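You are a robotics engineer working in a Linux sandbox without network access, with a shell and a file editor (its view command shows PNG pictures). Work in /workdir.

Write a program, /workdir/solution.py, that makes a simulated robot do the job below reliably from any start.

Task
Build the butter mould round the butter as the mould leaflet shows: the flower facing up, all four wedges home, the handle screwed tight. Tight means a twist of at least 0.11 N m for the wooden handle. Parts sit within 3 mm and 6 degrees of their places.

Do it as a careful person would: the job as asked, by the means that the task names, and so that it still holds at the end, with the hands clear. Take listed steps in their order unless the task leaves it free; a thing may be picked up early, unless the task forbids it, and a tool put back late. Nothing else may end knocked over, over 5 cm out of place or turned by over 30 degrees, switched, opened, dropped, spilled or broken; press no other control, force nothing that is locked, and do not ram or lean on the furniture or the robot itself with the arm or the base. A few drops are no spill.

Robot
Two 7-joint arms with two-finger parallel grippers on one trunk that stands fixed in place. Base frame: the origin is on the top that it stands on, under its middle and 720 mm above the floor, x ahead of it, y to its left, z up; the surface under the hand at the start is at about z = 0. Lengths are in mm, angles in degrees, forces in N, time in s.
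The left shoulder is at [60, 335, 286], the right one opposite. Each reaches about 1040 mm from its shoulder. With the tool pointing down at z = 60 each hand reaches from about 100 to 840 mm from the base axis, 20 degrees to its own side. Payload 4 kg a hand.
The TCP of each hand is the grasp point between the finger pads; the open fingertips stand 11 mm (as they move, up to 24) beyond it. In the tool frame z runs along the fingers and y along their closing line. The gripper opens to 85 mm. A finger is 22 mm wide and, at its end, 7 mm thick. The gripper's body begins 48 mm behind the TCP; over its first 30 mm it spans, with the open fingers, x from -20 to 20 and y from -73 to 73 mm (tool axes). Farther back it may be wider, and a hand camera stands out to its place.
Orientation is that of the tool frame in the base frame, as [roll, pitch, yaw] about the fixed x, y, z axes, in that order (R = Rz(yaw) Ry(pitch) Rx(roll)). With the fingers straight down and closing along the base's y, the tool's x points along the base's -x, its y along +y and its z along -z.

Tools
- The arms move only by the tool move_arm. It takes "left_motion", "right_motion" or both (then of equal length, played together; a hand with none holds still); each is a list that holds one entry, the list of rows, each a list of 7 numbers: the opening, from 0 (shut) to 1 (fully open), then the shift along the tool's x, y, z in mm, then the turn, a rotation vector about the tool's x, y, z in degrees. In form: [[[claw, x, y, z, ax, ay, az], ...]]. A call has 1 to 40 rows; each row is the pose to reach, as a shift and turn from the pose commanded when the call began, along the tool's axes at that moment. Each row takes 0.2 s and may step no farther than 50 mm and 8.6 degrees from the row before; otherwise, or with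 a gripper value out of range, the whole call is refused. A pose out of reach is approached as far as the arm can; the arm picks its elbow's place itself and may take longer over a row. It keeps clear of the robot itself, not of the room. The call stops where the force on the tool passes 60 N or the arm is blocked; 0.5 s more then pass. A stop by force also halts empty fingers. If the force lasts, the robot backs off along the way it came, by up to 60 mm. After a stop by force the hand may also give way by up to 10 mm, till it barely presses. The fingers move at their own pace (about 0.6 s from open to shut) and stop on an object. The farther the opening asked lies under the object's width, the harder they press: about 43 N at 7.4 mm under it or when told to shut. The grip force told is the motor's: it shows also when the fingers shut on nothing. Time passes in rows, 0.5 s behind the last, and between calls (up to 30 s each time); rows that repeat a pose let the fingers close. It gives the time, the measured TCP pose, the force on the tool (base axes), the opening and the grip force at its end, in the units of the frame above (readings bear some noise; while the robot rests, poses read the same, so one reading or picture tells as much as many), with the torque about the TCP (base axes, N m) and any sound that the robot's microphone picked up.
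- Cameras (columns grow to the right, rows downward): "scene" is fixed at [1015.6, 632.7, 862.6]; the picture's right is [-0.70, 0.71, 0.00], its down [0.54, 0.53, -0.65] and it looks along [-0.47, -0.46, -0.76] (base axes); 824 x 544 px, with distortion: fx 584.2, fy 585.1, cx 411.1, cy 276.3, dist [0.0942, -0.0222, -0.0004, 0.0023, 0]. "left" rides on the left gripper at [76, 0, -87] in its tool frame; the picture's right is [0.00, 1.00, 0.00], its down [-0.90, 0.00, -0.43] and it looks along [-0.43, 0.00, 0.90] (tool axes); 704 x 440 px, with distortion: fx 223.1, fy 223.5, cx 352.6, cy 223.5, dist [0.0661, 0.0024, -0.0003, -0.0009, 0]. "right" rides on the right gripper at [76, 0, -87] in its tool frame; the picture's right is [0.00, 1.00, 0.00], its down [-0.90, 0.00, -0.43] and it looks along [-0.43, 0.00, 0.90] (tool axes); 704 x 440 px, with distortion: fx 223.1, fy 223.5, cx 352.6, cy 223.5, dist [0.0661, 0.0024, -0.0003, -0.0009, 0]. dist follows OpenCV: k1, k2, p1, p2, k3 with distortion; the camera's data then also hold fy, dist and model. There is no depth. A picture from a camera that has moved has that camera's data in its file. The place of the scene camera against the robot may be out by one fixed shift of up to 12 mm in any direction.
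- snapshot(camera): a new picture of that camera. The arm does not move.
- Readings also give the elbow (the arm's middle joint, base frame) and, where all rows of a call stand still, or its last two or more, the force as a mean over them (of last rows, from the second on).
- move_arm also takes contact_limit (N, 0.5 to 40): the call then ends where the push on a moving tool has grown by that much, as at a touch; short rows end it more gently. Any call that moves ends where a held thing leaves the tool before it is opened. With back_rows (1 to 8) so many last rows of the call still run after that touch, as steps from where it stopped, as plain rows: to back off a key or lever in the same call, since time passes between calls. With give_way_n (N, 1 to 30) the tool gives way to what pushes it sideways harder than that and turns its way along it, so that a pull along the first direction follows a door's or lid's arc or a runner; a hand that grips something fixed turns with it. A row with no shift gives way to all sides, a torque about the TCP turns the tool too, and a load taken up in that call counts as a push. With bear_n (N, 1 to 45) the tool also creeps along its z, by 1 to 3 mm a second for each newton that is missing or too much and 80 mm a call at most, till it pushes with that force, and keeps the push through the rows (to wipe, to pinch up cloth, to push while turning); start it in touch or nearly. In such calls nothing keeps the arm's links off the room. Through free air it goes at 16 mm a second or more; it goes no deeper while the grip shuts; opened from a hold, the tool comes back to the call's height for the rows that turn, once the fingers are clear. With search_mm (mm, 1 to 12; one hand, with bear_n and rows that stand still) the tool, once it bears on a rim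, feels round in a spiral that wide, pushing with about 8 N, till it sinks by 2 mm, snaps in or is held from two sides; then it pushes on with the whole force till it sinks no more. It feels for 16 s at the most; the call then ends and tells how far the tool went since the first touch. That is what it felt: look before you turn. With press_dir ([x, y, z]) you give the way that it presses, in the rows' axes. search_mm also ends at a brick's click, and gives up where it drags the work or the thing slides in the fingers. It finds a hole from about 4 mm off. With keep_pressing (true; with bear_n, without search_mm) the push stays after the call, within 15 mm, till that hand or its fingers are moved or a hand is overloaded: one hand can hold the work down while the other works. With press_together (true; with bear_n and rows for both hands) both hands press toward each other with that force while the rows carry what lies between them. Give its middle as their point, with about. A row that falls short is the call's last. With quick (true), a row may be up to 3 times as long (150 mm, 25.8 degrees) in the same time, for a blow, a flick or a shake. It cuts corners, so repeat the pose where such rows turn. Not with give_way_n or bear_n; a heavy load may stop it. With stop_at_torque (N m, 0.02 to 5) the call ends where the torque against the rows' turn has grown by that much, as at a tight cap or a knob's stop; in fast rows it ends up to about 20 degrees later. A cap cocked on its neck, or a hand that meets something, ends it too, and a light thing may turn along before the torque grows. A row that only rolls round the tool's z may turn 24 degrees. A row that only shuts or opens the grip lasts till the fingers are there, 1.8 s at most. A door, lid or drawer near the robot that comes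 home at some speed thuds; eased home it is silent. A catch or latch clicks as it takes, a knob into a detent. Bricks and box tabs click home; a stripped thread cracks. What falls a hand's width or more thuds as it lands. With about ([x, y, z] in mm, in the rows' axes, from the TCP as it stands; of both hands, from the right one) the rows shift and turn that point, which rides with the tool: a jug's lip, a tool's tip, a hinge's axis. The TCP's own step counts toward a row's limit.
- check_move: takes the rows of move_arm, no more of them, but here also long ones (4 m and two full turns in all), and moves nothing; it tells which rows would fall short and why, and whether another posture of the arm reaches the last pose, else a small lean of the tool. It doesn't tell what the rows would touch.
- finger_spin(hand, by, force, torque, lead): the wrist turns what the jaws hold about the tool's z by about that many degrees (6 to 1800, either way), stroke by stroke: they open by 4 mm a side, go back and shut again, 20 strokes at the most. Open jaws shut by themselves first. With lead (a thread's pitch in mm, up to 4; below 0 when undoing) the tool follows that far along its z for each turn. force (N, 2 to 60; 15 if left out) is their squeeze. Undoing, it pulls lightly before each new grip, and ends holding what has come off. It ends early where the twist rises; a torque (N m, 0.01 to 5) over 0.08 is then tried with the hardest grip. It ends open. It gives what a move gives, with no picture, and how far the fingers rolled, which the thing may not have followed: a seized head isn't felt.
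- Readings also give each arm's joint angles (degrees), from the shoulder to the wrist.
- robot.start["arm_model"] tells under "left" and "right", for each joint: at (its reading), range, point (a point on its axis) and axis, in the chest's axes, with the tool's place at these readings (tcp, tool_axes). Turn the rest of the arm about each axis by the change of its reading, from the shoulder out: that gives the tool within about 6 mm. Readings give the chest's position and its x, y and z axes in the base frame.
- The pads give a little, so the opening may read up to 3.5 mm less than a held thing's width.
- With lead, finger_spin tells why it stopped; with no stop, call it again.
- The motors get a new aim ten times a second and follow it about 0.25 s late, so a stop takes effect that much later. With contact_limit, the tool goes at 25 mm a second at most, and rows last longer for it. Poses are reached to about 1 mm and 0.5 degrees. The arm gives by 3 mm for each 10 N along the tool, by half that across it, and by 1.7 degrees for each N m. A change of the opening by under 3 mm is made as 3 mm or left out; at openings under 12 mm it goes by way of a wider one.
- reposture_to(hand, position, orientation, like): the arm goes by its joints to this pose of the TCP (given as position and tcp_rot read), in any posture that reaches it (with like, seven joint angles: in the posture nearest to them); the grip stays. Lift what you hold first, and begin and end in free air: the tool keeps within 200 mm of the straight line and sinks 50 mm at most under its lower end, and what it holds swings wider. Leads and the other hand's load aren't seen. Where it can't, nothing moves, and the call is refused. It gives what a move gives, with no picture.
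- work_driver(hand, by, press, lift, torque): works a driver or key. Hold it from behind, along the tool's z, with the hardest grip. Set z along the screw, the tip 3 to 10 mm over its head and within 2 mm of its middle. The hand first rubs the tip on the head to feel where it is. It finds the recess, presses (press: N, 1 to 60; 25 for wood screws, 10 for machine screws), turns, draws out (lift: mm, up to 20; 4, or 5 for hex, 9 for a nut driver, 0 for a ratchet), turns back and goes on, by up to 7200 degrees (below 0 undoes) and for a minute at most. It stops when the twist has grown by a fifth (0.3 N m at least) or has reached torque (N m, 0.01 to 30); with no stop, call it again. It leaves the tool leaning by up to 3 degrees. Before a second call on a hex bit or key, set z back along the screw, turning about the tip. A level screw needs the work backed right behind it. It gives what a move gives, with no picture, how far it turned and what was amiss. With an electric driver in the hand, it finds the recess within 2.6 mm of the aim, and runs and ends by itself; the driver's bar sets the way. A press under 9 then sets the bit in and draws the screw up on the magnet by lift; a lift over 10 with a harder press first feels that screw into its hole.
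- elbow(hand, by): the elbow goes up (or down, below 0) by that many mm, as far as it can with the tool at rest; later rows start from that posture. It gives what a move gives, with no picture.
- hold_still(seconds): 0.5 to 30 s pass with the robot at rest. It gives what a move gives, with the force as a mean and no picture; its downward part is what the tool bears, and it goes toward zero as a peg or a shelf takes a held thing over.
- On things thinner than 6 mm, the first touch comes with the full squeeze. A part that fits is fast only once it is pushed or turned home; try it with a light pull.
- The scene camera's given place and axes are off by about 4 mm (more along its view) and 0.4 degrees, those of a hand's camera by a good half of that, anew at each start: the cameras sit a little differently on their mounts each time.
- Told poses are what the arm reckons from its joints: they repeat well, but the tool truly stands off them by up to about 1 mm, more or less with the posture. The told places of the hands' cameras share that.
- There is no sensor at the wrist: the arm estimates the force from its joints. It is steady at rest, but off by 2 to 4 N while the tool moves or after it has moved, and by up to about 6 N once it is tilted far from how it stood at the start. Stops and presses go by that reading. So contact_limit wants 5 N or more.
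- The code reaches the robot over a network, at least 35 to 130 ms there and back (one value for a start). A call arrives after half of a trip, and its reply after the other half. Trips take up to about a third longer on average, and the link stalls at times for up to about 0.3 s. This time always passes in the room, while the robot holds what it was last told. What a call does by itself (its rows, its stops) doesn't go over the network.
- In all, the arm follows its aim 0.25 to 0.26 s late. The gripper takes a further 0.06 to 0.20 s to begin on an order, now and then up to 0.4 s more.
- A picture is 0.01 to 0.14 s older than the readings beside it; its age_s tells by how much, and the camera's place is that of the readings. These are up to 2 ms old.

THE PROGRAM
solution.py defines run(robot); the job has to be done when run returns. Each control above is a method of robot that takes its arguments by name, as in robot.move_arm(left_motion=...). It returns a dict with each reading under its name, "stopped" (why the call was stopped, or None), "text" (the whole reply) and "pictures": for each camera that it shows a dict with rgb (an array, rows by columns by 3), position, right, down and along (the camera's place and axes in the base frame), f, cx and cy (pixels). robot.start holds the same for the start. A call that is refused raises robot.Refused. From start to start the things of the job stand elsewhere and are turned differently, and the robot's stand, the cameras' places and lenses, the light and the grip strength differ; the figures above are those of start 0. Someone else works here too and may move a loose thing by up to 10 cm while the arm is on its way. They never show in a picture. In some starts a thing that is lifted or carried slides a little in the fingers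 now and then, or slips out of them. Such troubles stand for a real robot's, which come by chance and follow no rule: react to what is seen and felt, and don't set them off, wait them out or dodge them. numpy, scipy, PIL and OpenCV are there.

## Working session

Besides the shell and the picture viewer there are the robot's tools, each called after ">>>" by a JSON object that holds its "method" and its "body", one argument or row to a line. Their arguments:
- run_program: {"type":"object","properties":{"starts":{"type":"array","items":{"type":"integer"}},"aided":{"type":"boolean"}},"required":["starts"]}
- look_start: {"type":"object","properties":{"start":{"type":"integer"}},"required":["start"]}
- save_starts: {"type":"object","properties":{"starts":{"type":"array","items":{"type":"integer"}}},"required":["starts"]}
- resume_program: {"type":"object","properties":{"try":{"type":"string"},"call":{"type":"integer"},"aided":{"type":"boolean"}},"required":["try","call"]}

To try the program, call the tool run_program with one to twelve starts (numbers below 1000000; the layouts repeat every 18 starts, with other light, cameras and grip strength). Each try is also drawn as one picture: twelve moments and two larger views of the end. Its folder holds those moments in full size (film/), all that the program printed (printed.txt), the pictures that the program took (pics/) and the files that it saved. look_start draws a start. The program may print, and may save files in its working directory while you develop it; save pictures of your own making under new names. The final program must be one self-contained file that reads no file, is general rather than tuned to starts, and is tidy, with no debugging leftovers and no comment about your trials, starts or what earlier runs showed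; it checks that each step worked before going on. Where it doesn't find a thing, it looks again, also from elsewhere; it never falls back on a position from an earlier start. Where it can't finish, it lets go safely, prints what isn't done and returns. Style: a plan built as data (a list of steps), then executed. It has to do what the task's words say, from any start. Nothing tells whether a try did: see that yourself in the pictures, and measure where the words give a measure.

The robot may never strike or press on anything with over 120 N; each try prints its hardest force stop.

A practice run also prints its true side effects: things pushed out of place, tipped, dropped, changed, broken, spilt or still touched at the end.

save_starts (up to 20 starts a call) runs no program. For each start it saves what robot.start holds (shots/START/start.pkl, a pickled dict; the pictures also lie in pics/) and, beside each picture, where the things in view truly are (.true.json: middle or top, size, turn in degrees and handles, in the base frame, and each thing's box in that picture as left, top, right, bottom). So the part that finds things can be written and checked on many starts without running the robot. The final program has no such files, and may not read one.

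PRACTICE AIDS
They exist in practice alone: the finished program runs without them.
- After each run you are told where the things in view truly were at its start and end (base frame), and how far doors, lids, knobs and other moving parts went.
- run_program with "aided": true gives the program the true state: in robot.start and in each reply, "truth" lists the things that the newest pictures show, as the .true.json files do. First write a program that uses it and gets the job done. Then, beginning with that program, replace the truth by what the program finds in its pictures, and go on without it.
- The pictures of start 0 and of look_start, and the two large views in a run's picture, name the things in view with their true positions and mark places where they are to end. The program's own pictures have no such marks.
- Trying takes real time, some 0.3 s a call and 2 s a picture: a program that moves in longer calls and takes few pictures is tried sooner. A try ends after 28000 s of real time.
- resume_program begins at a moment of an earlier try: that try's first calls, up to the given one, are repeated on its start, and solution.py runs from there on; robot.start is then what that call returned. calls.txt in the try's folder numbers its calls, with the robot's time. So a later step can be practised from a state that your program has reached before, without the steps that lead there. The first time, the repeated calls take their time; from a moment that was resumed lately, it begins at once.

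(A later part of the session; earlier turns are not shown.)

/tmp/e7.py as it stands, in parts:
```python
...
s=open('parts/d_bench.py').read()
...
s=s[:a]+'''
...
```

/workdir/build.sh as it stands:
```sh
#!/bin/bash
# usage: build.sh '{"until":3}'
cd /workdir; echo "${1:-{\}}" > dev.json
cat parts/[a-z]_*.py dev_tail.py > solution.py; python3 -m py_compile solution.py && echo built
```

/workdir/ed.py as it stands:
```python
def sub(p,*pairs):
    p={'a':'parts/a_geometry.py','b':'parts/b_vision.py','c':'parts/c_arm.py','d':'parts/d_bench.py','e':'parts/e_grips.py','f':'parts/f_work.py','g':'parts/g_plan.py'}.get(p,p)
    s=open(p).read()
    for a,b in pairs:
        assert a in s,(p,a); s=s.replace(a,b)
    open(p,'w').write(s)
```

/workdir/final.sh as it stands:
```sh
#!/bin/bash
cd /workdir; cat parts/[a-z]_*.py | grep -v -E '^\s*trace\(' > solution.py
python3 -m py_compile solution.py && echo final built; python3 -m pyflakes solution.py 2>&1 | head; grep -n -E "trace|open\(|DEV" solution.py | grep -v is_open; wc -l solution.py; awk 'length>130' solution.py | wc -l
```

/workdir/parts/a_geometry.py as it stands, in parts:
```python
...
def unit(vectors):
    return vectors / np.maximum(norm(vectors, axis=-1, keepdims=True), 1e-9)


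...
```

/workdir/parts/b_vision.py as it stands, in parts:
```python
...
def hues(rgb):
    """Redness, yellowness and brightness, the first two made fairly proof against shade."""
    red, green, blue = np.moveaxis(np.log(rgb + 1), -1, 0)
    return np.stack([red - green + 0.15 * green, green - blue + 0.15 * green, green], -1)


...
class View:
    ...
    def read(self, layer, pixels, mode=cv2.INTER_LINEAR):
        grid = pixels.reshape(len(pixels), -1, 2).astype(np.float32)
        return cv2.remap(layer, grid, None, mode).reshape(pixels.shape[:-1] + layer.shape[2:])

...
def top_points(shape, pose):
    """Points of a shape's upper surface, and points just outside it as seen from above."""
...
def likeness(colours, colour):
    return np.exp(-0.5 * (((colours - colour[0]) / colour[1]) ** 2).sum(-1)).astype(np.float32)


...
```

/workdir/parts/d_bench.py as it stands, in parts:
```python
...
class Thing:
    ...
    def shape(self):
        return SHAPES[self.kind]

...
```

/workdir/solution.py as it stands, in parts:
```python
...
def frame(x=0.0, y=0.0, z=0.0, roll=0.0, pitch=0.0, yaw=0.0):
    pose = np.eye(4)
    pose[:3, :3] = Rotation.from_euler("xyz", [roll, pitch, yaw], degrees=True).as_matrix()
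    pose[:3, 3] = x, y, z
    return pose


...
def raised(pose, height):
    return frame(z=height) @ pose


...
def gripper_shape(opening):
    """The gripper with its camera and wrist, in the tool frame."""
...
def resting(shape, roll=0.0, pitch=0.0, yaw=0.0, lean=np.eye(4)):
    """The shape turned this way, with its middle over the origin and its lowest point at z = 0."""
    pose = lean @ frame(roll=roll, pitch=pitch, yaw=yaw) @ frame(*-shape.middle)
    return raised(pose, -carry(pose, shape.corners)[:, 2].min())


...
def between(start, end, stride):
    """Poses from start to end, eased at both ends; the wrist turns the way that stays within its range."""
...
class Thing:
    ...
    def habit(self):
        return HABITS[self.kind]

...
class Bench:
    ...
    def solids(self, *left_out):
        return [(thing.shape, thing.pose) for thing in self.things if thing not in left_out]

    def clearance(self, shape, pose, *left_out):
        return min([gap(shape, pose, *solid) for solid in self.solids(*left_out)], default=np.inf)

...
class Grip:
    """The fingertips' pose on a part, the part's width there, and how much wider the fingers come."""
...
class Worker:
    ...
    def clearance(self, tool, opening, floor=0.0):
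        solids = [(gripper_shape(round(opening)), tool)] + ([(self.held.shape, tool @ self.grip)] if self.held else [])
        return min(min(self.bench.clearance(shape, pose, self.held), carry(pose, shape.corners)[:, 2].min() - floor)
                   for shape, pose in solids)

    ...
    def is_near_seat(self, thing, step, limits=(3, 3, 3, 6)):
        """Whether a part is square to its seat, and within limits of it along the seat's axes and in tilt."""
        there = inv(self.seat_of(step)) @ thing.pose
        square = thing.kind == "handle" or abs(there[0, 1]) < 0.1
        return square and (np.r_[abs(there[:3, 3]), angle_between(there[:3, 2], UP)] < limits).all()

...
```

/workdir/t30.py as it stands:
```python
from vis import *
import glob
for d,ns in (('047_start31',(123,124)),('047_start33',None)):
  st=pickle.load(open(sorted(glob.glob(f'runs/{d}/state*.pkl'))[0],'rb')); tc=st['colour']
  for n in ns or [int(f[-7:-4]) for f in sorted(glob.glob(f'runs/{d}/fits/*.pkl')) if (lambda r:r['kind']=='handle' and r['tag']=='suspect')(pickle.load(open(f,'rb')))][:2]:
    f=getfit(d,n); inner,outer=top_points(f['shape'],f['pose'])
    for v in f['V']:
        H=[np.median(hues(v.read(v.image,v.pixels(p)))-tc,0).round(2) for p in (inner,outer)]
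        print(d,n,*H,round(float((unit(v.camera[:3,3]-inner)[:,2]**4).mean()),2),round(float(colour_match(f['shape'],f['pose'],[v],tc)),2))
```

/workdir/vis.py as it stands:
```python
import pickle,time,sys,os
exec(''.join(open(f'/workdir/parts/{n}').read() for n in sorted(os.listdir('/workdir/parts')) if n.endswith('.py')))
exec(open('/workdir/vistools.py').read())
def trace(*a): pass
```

```bash
cd /workdir && python3 - <<'E'
from ed import sub
sub('b',('''    """How much the top of a shape at this pose has the colour that it should have."""
    points, total, count = top_points(shape, pose)[0], 0, 1e-3
    for view in views:
        pixels = view.pixels(points)
        weight = view.read(view.free, pixels) * unit(view.camera[:3, 3] - points)[:, 2].clip(0) ** 4
        total += weight @ likeness(hues(view.read(view.image, pixels)) - table_colour, shape.colour)
        count += weight.sum()
    return total / count''','''    """How much the top of a shape at this pose has the colour that it should have, in the light or in the shade round it."""
    (inner, outer), totals, count = top_points(shape, pose), np.zeros(2), 1e-3
    for view in views:
        weight = view.read(view.free, view.pixels(inner)) * unit(view.camera[:3, 3] - inner)[:, 2].clip(0) ** 4
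        top, beside = (hues(view.read(view.image, view.pixels(points))) - table_colour for points in (inner, outer))
        shade = min(np.median(beside[:, 2]), 0)
        totals += [weight @ likeness(top - [0, 0, dimming], shape.colour) for dimming in (0, shade)]
        count += weight.sum()
    return totals.max() / count'''))
E
python3 t30.py | awk '{print $1,$2,$NF}' | tr '\n' ';'; echo; (python3 t25.py 047_start31 301_0 & python3 t25.py 047_start31 301_1 & wait); cat t24.py | head -30; nproc
```

```text
047_start31 123 0.02;047_start31 123 0.23;047_start31 123 0.18;047_start31 124 0.01;047_start31 124 0.29;047_start31 124 0.21;047_start33 144 0.62;047_start33 144 0.39;047_start33 144 0.58;047_start33 146 0.68;047_start33 146 0.32;047_start33 146 0.15;
[[233.0, 513.0], [314.0, 594.0]] handle [373. 454. 119.] [[247.0, 446.0, 17.0], [247.0, 446.0, 17.0], [247.0, 446.0, 17.0], [247.0, 446.0, 17.0]]
 stage 12 4 [(0.53, 1), (0.48, 1), (0.4, 5), (0.18, 207), (0.17, 154), (0.16, 156)]
  suspect 1.2
 stage 354 32 [(0.53, 1), (0.53, 1), (0.53, 1), (0.53, 1), (0.53, 1), (0.53, 1)]
  suspect 5.8
 stage 288 30 [(0.54, 1), (0.53, 1), (0.49, 2), (0.41, 6), (0.41, 5), (0.41, 5)]
  suspect 5.8
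[[233.0, 513.0], [314.0, 594.0]] handle [373. 454. 119.] [[247.0, 446.0, 17.0], [247.0, 446.0, 17.0], [247.0, 446.0, 17.0], [247.0, 446.0, 17.0]]
 stage 12 4 [(0.53, 1), (0.48, 1), (0.4, 5), (0.17, 207), (0.17, 154), (0.16, 156)]
  suspect 1.2
 stage 354 33 [(0.53, 1), (0.53, 1), (0.53, 1), (0.53, 1), (0.53, 1), (0.53, 1)]
  suspect 5.8
 stage 288 30 [(0.54, 1), (0.53, 1), (0.49, 2), (0.41, 6), (0.41, 5), (0.41, 5)]
  suspect 5.8
# offline first survey: t24.py run_dir...
from vis import *
import glob
for d in sys.argv[1:]:
    S=sorted(glob.glob(f'runs/{d}/state*.pkl'),key=lambda f:int(f.split('state')[1][:-4])); st=pickle.load(open(S[0],'rb'))
    tags=sorted(int(os.path.basename(f)[:-4]) for f in glob.glob(f'runs/{d}/views/*.pkl'))
    V=[getview(d,t) for t in tags[:8]+tags[11:12]]
    for v in V: v.camera=told_camera(v.picture)@st['err']
    b=Bench(); b.table_colour=st['colour']; b.place(b.lost[0],next(t['pose'] for t in st['things'] if t['kind']=='base'))
    t=time.time(); b.take_stock(V); truth=sum((v.truth for v in V),[])
    print(d,round(time.time()-t),b.lost_kinds(),[(t.kind,round(terr(t.kind,t.pose,truth),1) if truth else t.middle[:2].round().tolist()) for t in b.things if not truth or terr(t.kind,t.pose,truth)>2.5])
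2
```

```bash
cd /workdir && (python3 t24.py 047_start30 047_start31 047_start32 044_start25 044_start26 & python3 t24.py 047_start33 047_start36 047_start37 044_start27 044_start28 & wait); ls runs/047_start31/state*; ./build.sh '{"resume":"/workdir/runs/047_start31/state290.pkl","patience":9,"draws":6}'
```

```text
047_start33 40 [] [('leaflet', np.float64(20.8))]
047_start36 37 [] [('leaflet', np.float64(21.2))]
047_start37 37 [] [('leaflet', np.float64(20.0))]
044_start27 34 [] [('leaflet', np.float64(20.9))]
044_start28 37 [] [('leaflet', np.float64(20.1))]
047_start30 39 [] [('side', np.float64(6.7)), ('leaflet', np.float64(20.3)), ('board', np.float64(21.9))]
047_start31 37 [] [('side', np.float64(2.8)), ('leaflet', np.float64(20.0)), ('wedge', np.float64(3.1))]
047_start32 37 [] [('leaflet', np.float64(21.5))]
044_start25 37 [] [('leaflet', np.float64(20.2))]
044_start26 36 [] [('leaflet', np.float64(19.5))]
runs/047_start31/state107.pkl
runs/047_start31/state136.pkl
runs/047_start31/state165.pkl
runs/047_start31/state183.pkl
runs/047_start31/state201.pkl
runs/047_start31/state219.pkl
runs/047_start31/state224.pkl
runs/047_start31/state242.pkl
runs/047_start31/state260.pkl
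runs/047_start31/state278.pkl
runs/047_start31/state290.pkl
runs/047_start31/state308.pkl
runs/047_start31/state341.pkl
runs/047_start31/state353.pkl
runs/047_start31/state387.pkl
runs/047_start31/state406.pkl
runs/047_start31/state440.pkl
runs/047_start31/state453.pkl
runs/047_start31/state454.pkl
runs/047_start31/state467.pkl
runs/047_start31/state468.pkl
runs/047_start31/state47.pkl
runs/047_start31/state488.pkl
runs/047_start31/state489.pkl
runs/047_start31/state501.pkl
runs/047_start31/state502.pkl
runs/047_start31/state515.pkl
runs/047_start31/state516.pkl
runs/047_start31/state530.pkl
runs/047_start31/state531.pkl
runs/047_start31/state545.pkl
runs/047_start31/state546.pkl
runs/047_start31/state565.pkl
runs/047_start31/state566.pkl
runs/047_start31/state578.pkl
runs/047_start31/state579.pkl
runs/047_start31/state593.pkl
runs/047_start31/state594.pkl
runs/047_start31/state65.pkl
runs/047_start31/state83.pkl
built
```

```bash
cd /workdir && grep -E "found:" runs/047_start30/log.txt | head -18 | sed -E 's/\s+/ /g' | cut -c1-110
```

```text
 found: end[425.85 -38.69 9.89 0.02 -0.02 84.35] terr=1.5 q=0.78 l=59 n=466 [425.85 -38.69 9.89 0.02 -0.02 84.
 found: plate[575.31 682.78 -0.41 0.02 -0.02 58.96] terr=0.8 q=0.78 l=0 n=488 [575.31 682.78 -0.41 0.02 -0.02 
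 found: side[605.55 -56.09 9.53 -0.1 0.01 84.31] terr=1.1 q=0.70 l=22 n=443 [605.55 -56.09 9.53 -0.1 0.01 84.3
 found: side[545.07 -56.44 9.05 0.02 -0.02 84.61] terr=6.7 q=0.65 l=64 n=558 [545.07 -56.44 9.05 0.02 -0.02 84
 found: lid[517.47 548.71 9.74 0. 0.04 -0.06] terr=1.6 q=0.68 l=69 n=403 [517.47 548.71 9.74 0. 0.04 -0.06] 
 found: butter[517.69 463.55 9.5 0.01 0.02 0.27] terr=1.6 q=0.74 l=75 n=286 [517.69 463.55 9.5 0.01 0.02 0.27]
 found: leaflet[245.34 236.92 0. 0. 0. 4.08] terr=20.3 q=0.73 l=80 n=140 [245.34 236.92 0. 0. 0. 4.08] 
 found: end[486.04 -44.74 10.5 -0.03 -0. 84.29] terr=1.2 q=0.61 l=47 n=436 [486.04 -44.74 10.5 -0.03 -0. 84.29
 found: wedge[614.11 487.92 12.32 0.01 -0. 1.1 ] terr=0.9 q=0.67 l=63 n=152 [614.11 487.92 12.32 0.01 -0. 1.1 
 found: handle[337.01 456.82 15.98 -0. 86.14 111.35] terr=2.2 q=0.73 l=0 n=161 [337.01 456.82 15.98 -25.05 85.
 found: wedge[614.02 395.66 11.98 0.02 0. -1.48] terr=1.1 q=0.59 l=52 n=123 [614.02 395.66 11.98 0.02 0. -1.48
 found: wedge[614.3 534.38 12.27 -0.01 -0. 14.56] terr=0.8 q=0.52 l=60 n=147 [614.3 534.38 12.27 -0.01 -0. 14.
 found: wedge[613.93 441.52 12.17 0. 0.01 -11. ] terr=1.2 q=0.58 l=0 n=81 [613.93 441.52 12.17 0. 0.01 -11. ] 
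 found: board[504.89 -62.9 -0. -0. -0. -5.45] terr=21.9 q=0.56 l=62 n=321 [504.89 -62.9 -0. -0. -0. -5.45] 
 found: rack[509.81 464.06 -0. 0. -0. 0.37] terr=1.0 q=0.57 l=58 n=421 [509.81 464.06 -0. 0. -0. 0.37] 
 found: lid[508.36 364.88 10.17 -0.02 -0.09 -50.97] terr=1.3 q=0.79 l=69 n=353 [508.36 364.88 10.17 -0.02 -0.0
 found: handle[369.63 467.95 14.75 0. 84.6 121.86] terr=1.5 q=0.68 l=70 n=198 [369.63 467.95 14.75 -58.43 79.6
 found: handle[446.1 511.02 11.06 0.75 0.52 0.01] terr=1.3 q=0.84 l=80 n=120 [446.1 511.02 11.06 0.12 0.91 -47
```

>>> {"method": "resume_program", "body": {
  "try": "047_start31",
  "call": 290,
  "aided": true
}}

```text
start 31: the program ran to its end; ended at 936 s after 159 calls; force stops 0; side effects: none; picture: runs/048_start31/film.png
truly, at the start (base frame, mm): mould end middle [474.0, -59.0, 46.0], turned -179.0 degrees; mould side middle [594.0, -58.0, 43.0], turned 91.0 degrees; mould end middle [414.0, -60.0, 46.0], turned -179.0 degrees; mould side middle [534.0, -58.0, 43.0], turned 91.0 degrees; locking wedge middle [615.0, 396.0, 47.0], turned 90.0 degrees; locking wedge middle [615.0, 442.0, 47.0], turned 90.0 degrees; locking wedge middle [615.0, 488.0, 47.0], turned 90.0 degrees; locking wedge middle [615.0, 534.0, 47.0], turned 90.0 degrees; flower plate middle [518.0, 380.0, 18.0], turned 180.0 degrees; cold butter block middle [518.0, 465.0, 29.0], turned 180.0 degrees; mould lid middle [518.0, 550.0, 32.0], turned 180.0 degrees; wooden handle middle [349.0, 436.0, 17.0], turned 92.0 degrees; mould wall board middle [509.0, -59.0, 5.0], turned 91.0 degrees; mould leaflet middle [253.0, 215.0, 133.0], turned 87.0 degrees; butter board middle [510.0, 465.0, 21.0], turned 90.0 degrees; mould base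 middle [500.0, 200.0, 15.0], turned 90.0 degrees
truly, at the end (base frame, mm): mould end middle [501.0, 260.0, 60.0], turned -91.0 degrees; mould side middle [536.0, 199.0, 63.0], turned 89.0 degrees; mould end middle [499.0, 140.0, 60.0], turned -91.0 degrees; mould side middle [464.0, 200.0, 63.0], turned 89.0 degrees; locking wedge middle [551.0, 259.0, 80.0], turned 89.0 degrees; locking wedge middle [550.0, 140.0, 80.0], turned 89.0 degrees; locking wedge middle [450.0, 261.0, 80.0], turned 89.0 degrees; locking wedge middle [449.0, 141.0, 80.0], turned 89.0 degrees; mould lid middle [500.0, 200.0, 105.0], turned 88.0 degrees; wooden handle middle [500.0, 200.0, 140.0], turned 24.0 degrees; butter board middle [510.0, 465.0, 21.0], turned 90.0 degrees; mould base middle [500.0, 200.0, 15.0], turned 90.0 degrees; mould leaflet middle [254.0, 212.0, 133.0], turned 86.0 degrees
Setback: resumed.
Setback: the handle is not where it was.
The mould is built.
cpu 128 calls 449
```

View /workdir/runs/048_start31/film.png

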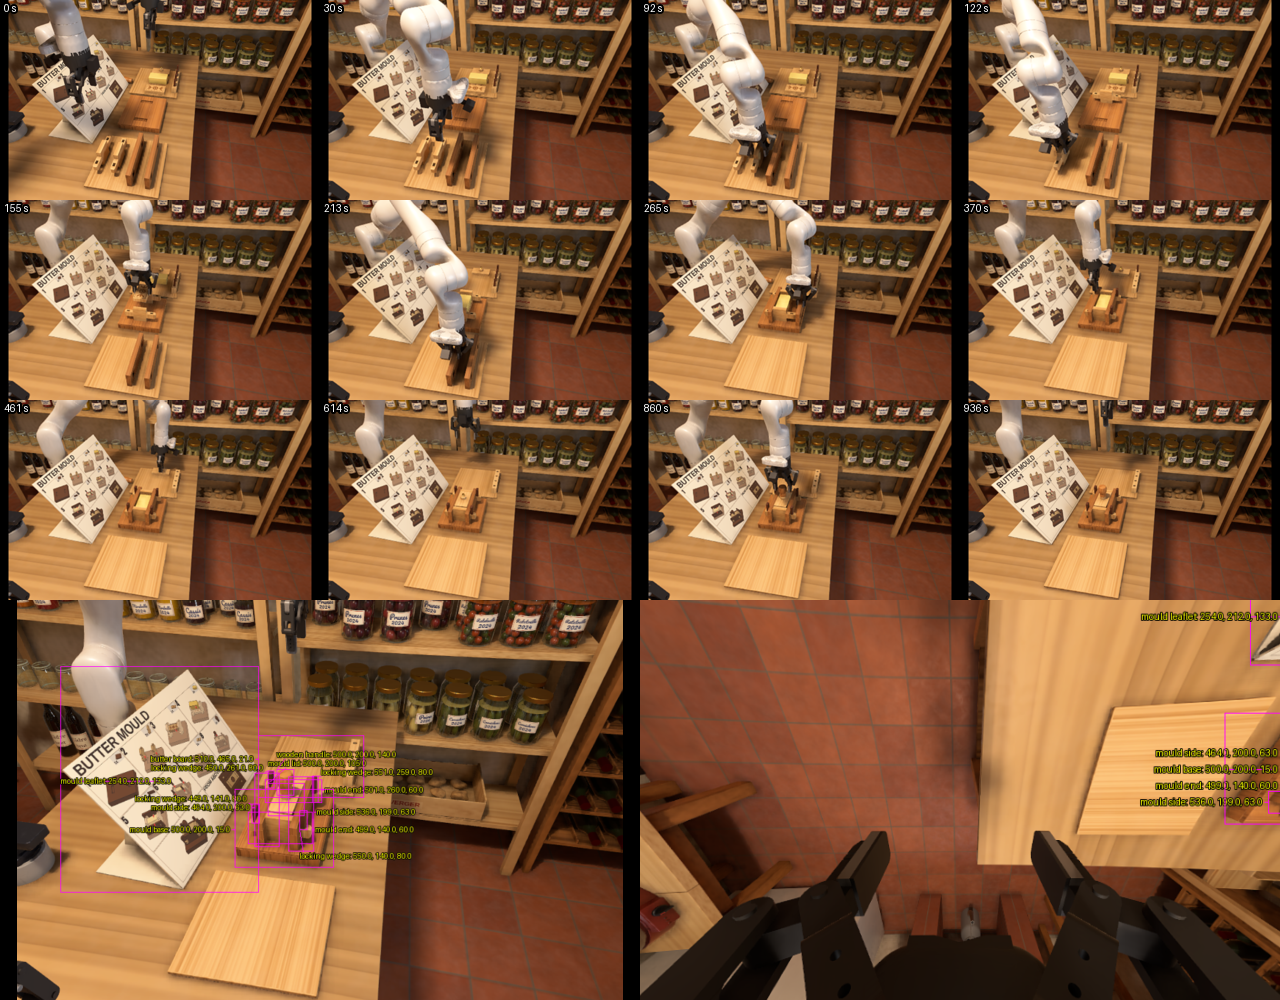

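```bash
cd /workdir; grep -E "===|SETBACK|grip:|drag|inspect|suspect|TOUCH|stopped" runs/048_start31/log.txt | sed -E 's/\s+/ /g' | cut -c1-200 | head -40; awk 'length>130 {print FILENAME": "FNR": "$0}' parts/*.py | grep -v 'trace('
```

```text
 SETBACK resumed (resume at call 291) cpu 1
=== step 11 handle (resume at call 303) cpu 59
 grip: handle[220.6 446.62 14.77 0. 84.58 -4.8 ] terr=1.7 1.40 [245.51 446.87 28.68 174.3 17.92 83.44] 72 [474.18 553.57 25.55 -0. 86. -65.35] [486.79 531.7 38.85 175.79 17.95 23.35] 
 inspect: handle[220.6 446.62 14.77 0. 84.58 -4.8 ] terr=1.7 q=0.64 l=74 n=106 [220.58 447.85 17.18 126.85 88.08 121.81] fit#1
#348 t=679.9 move 18 {'contact_limit': 6} p=[487.8 532.1 37.7] r=[176.1 17.8 23.6] F=[-0.1 0.4 1.4] w=52.3 g=40.2 j7=9.1,-0,sag=2,j=[-24 53 7 80 -9 67] stopped in row 16 (left hand): the force on the 
 grip: handle[474.18 553.57 25.55 0. 86. -65.35] terr=1.1 1.40 [492.43 513.81 36.97 180. -46. 114.65] 55.50 [ 450. 530. 10. 0. 0. -153.43] [457.46 533.73 54.44 180. 40. 26.57] 
 inspect: handle[474.18 553.57 25.55 0. 86. -65.35] terr=19.2 q=0.34 l=34 n=149 [463.77 545.56 22.54 3.83 81.19 -65.79] fit#3
 SETBACK the handle is not where it was (resume at call 359) cpu 114
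 suspect: handle[459.03 545.55 25.6 -10. 86.3 -79.17] terr=0.5 q=0.68 l=76 n=210 [458.75 545.65 24.46 3.96 85.69 -65.05] fit#4
=== step 11 handle (resume at call 381) cpu 122
 grip: handle[458.75 545.56 24.3 0. 85.56 -69.06] terr=0.8 1.40 [474.36 504.79 36.06 180. -45.56 110.94] 55.50 [ 450. 530. 10. 0. 0. -153.43] [457.46 533.73 54.44 180. 40. 26.57] 
 inspect: handle[458.75 545.56 24.3 0. 85.56 -69.06] terr=0.8 q=0.72 l=69 n=145 [458.28 545.1 24.01 -19.9 85.2 -88.96] fit#5
#399 t=764.2 move 18 {'contact_limit': 6} p=[456.9 533.5 55.1] r=[-179.5 39.9 26.9] F=[-0.1 1.6 1.4] w=35.5 g=38.7 j7=-5.7,-0,sag=6,j=[-32 66 -12 58 8 97] stopped in row 16 (left hand): the force on t
 grip: handle[450. 530. 10. 0. 0. 0.] terr=1.0 1.40 [450. 530. 55.09 180. 0. 0. ] 59.50 [502.06 199.89 113.64 0.14 0.17 0.32] [ 502.2 199.78 158.73 -179.86 0.17 0.32] 
 inspect: handle[450. 530. 10. 0. 0. 0.] terr=2.0 q=0.68 l=71 n=97 [451.55 530.59 10. 0.01 0. 2.4 ] fit#7
#415 t=791.0 move 16 {'contact_limit': 6} p=[502.8 199.3 165.3] r=[-179.4 -0.5 0.4] F=[0.3 0.7 1.7] w=35.1 g=39.1 j7=-30.5,-17,sag=7,j=[1 31 -24 96 15 56] stopped in row 13 (left hand): the force on t
#430 t=895.9 fing 0 {'hand': 'left' 'by': 155 'lead': 2 'torque': 0.16} p=[500.3 199.5 159.7] r=[179.8 0.4 -37.6] F=[0.5 0.7 -0.4] w=51.5 g=0.0 j7=15.1,20,sag=1,j=[9 30 -11 96 7 55] the twist at the w
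parts/d_bench.py: 253:                 rests = [frame(z=level, yaw=turn) @ resting(shape, *habit.posture) for level in habit.levels for turn in habit.turns]
parts/d_bench.py: 332:             if under.max() < min(13, under.min() + 2) and self.clearance(thing.shape, raised(pose, under[0] + room + 2), thing) > room:
parts/e_grips.py: 58:         yield back + abs(shift) / 8 + 2 * (room < grip.room), Grip(grip.tips @ frame(x=shift, z=-back, yaw=flip), grip.width, room)
parts/f_work.py: 177:         solids = [(thing.shape, raised(seat, height)) for height in (2, 30)] + [(gripper_shape(round(grip.width)), seat @ grip.tool)]
parts/f_work.py: 258:             return all(self.clearance(pose, opening) > least for pose in between(start, free, 6) + between(free, raised(free, 48), 8))
parts/f_work.py: 368:             if found.quality > max(thing.habit.gone, 0.55 - 0.05 * len(views)) and self.is_near_seat(Thing(thing.kind, found.pose), step):
```

```bash
cd /workdir && python3 - <<'E'
from ed import sub
sub('d',("""                rests = [frame(z=level, yaw=turn) @ resting(shape, *habit.posture) for level in habit.levels for turn in habit.turns]
""","""                rests = [frame(z=level, yaw=turn) @ resting(shape, *habit.posture)
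                         for level in habit.levels for turn in habit.turns]
"""),
("""            if under.max() < min(13, under.min() + 2) and self.clearance(thing.shape, raised(pose, under[0] + room + 2), thing) > room:
""","""            is_level = under.max() < min(13, under.min() + 2)
            if is_level and self.clearance(thing.shape, raised(pose, under[0] + room + 2), thing) > room:
"""))
sub('e',("""        yield back + abs(shift) / 8 + 2 * (room < grip.room), Grip(grip.tips @ frame(x=shift, z=-back, yaw=flip), grip.width, room)
""","""        cost = back + abs(shift) / 8 + 2 * (room < grip.room)
        yield cost, Grip(grip.tips @ frame(x=shift, z=-back, yaw=flip), grip.width, room)
"""))
sub('f',("""        solids = [(thing.shape, raised(seat, height)) for height in (2, 30)] + [(gripper_shape(round(grip.width)), seat @ grip.tool)]
""","""        solids = [(thing.shape, raised(seat, height)) for height in (2, 30)]
        solids.append((gripper_shape(round(grip.width)), seat @ grip.tool))
"""),
("""            return all(self.clearance(pose, opening) > least for pose in between(start, free, 6) + between(free, raised(free, 48), 8))
""","""            poses = between(start, free, 6) + between(free, raised(free, 48), 8)
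            return all(self.clearance(pose, opening) > least for pose in poses)
"""),
("""            if found.quality > max(thing.habit.gone, 0.55 - 0.05 * len(views)) and self.is_near_seat(Thing(thing.kind, found.pose), step):
""","""            is_seen = found.quality > max(thing.habit.gone, 0.55 - 0.05 * len(views))
            if is_seen and self.is_near_seat(Thing(thing.kind, found.pose), step):
"""))
E
./final.sh; python3 - <<'E'
import ast,builtins,re
src=open('/workdir/solution.py').read(); t=ast.parse(src)
# crude unused-name check
names=[n.name for n in ast.walk(t) if isinstance(n,(ast.FunctionDef,ast.ClassDef))]+[x.id for n in t.body if isinstance(n,ast.Assign) for tg in n.targets for x in ast.walk(tg) if isinstance(x,ast.Name)]
print([n for n in set(names) if len(re.findall(r'\b'+n+r'\b',src))<2])
g={}; exec(src,g); print([s.name for s in g['PLAN']])
E
```

```text
final built
python3.13: No module named pyflakes
1766 solution.py
0
['run']
['left end', 'right end', 'flower plate', 'butter', 'near side', 'far side', 'far left wedge', 'far right wedge', 'near left wedge', 'near right wedge', 'lid', 'handle']
```

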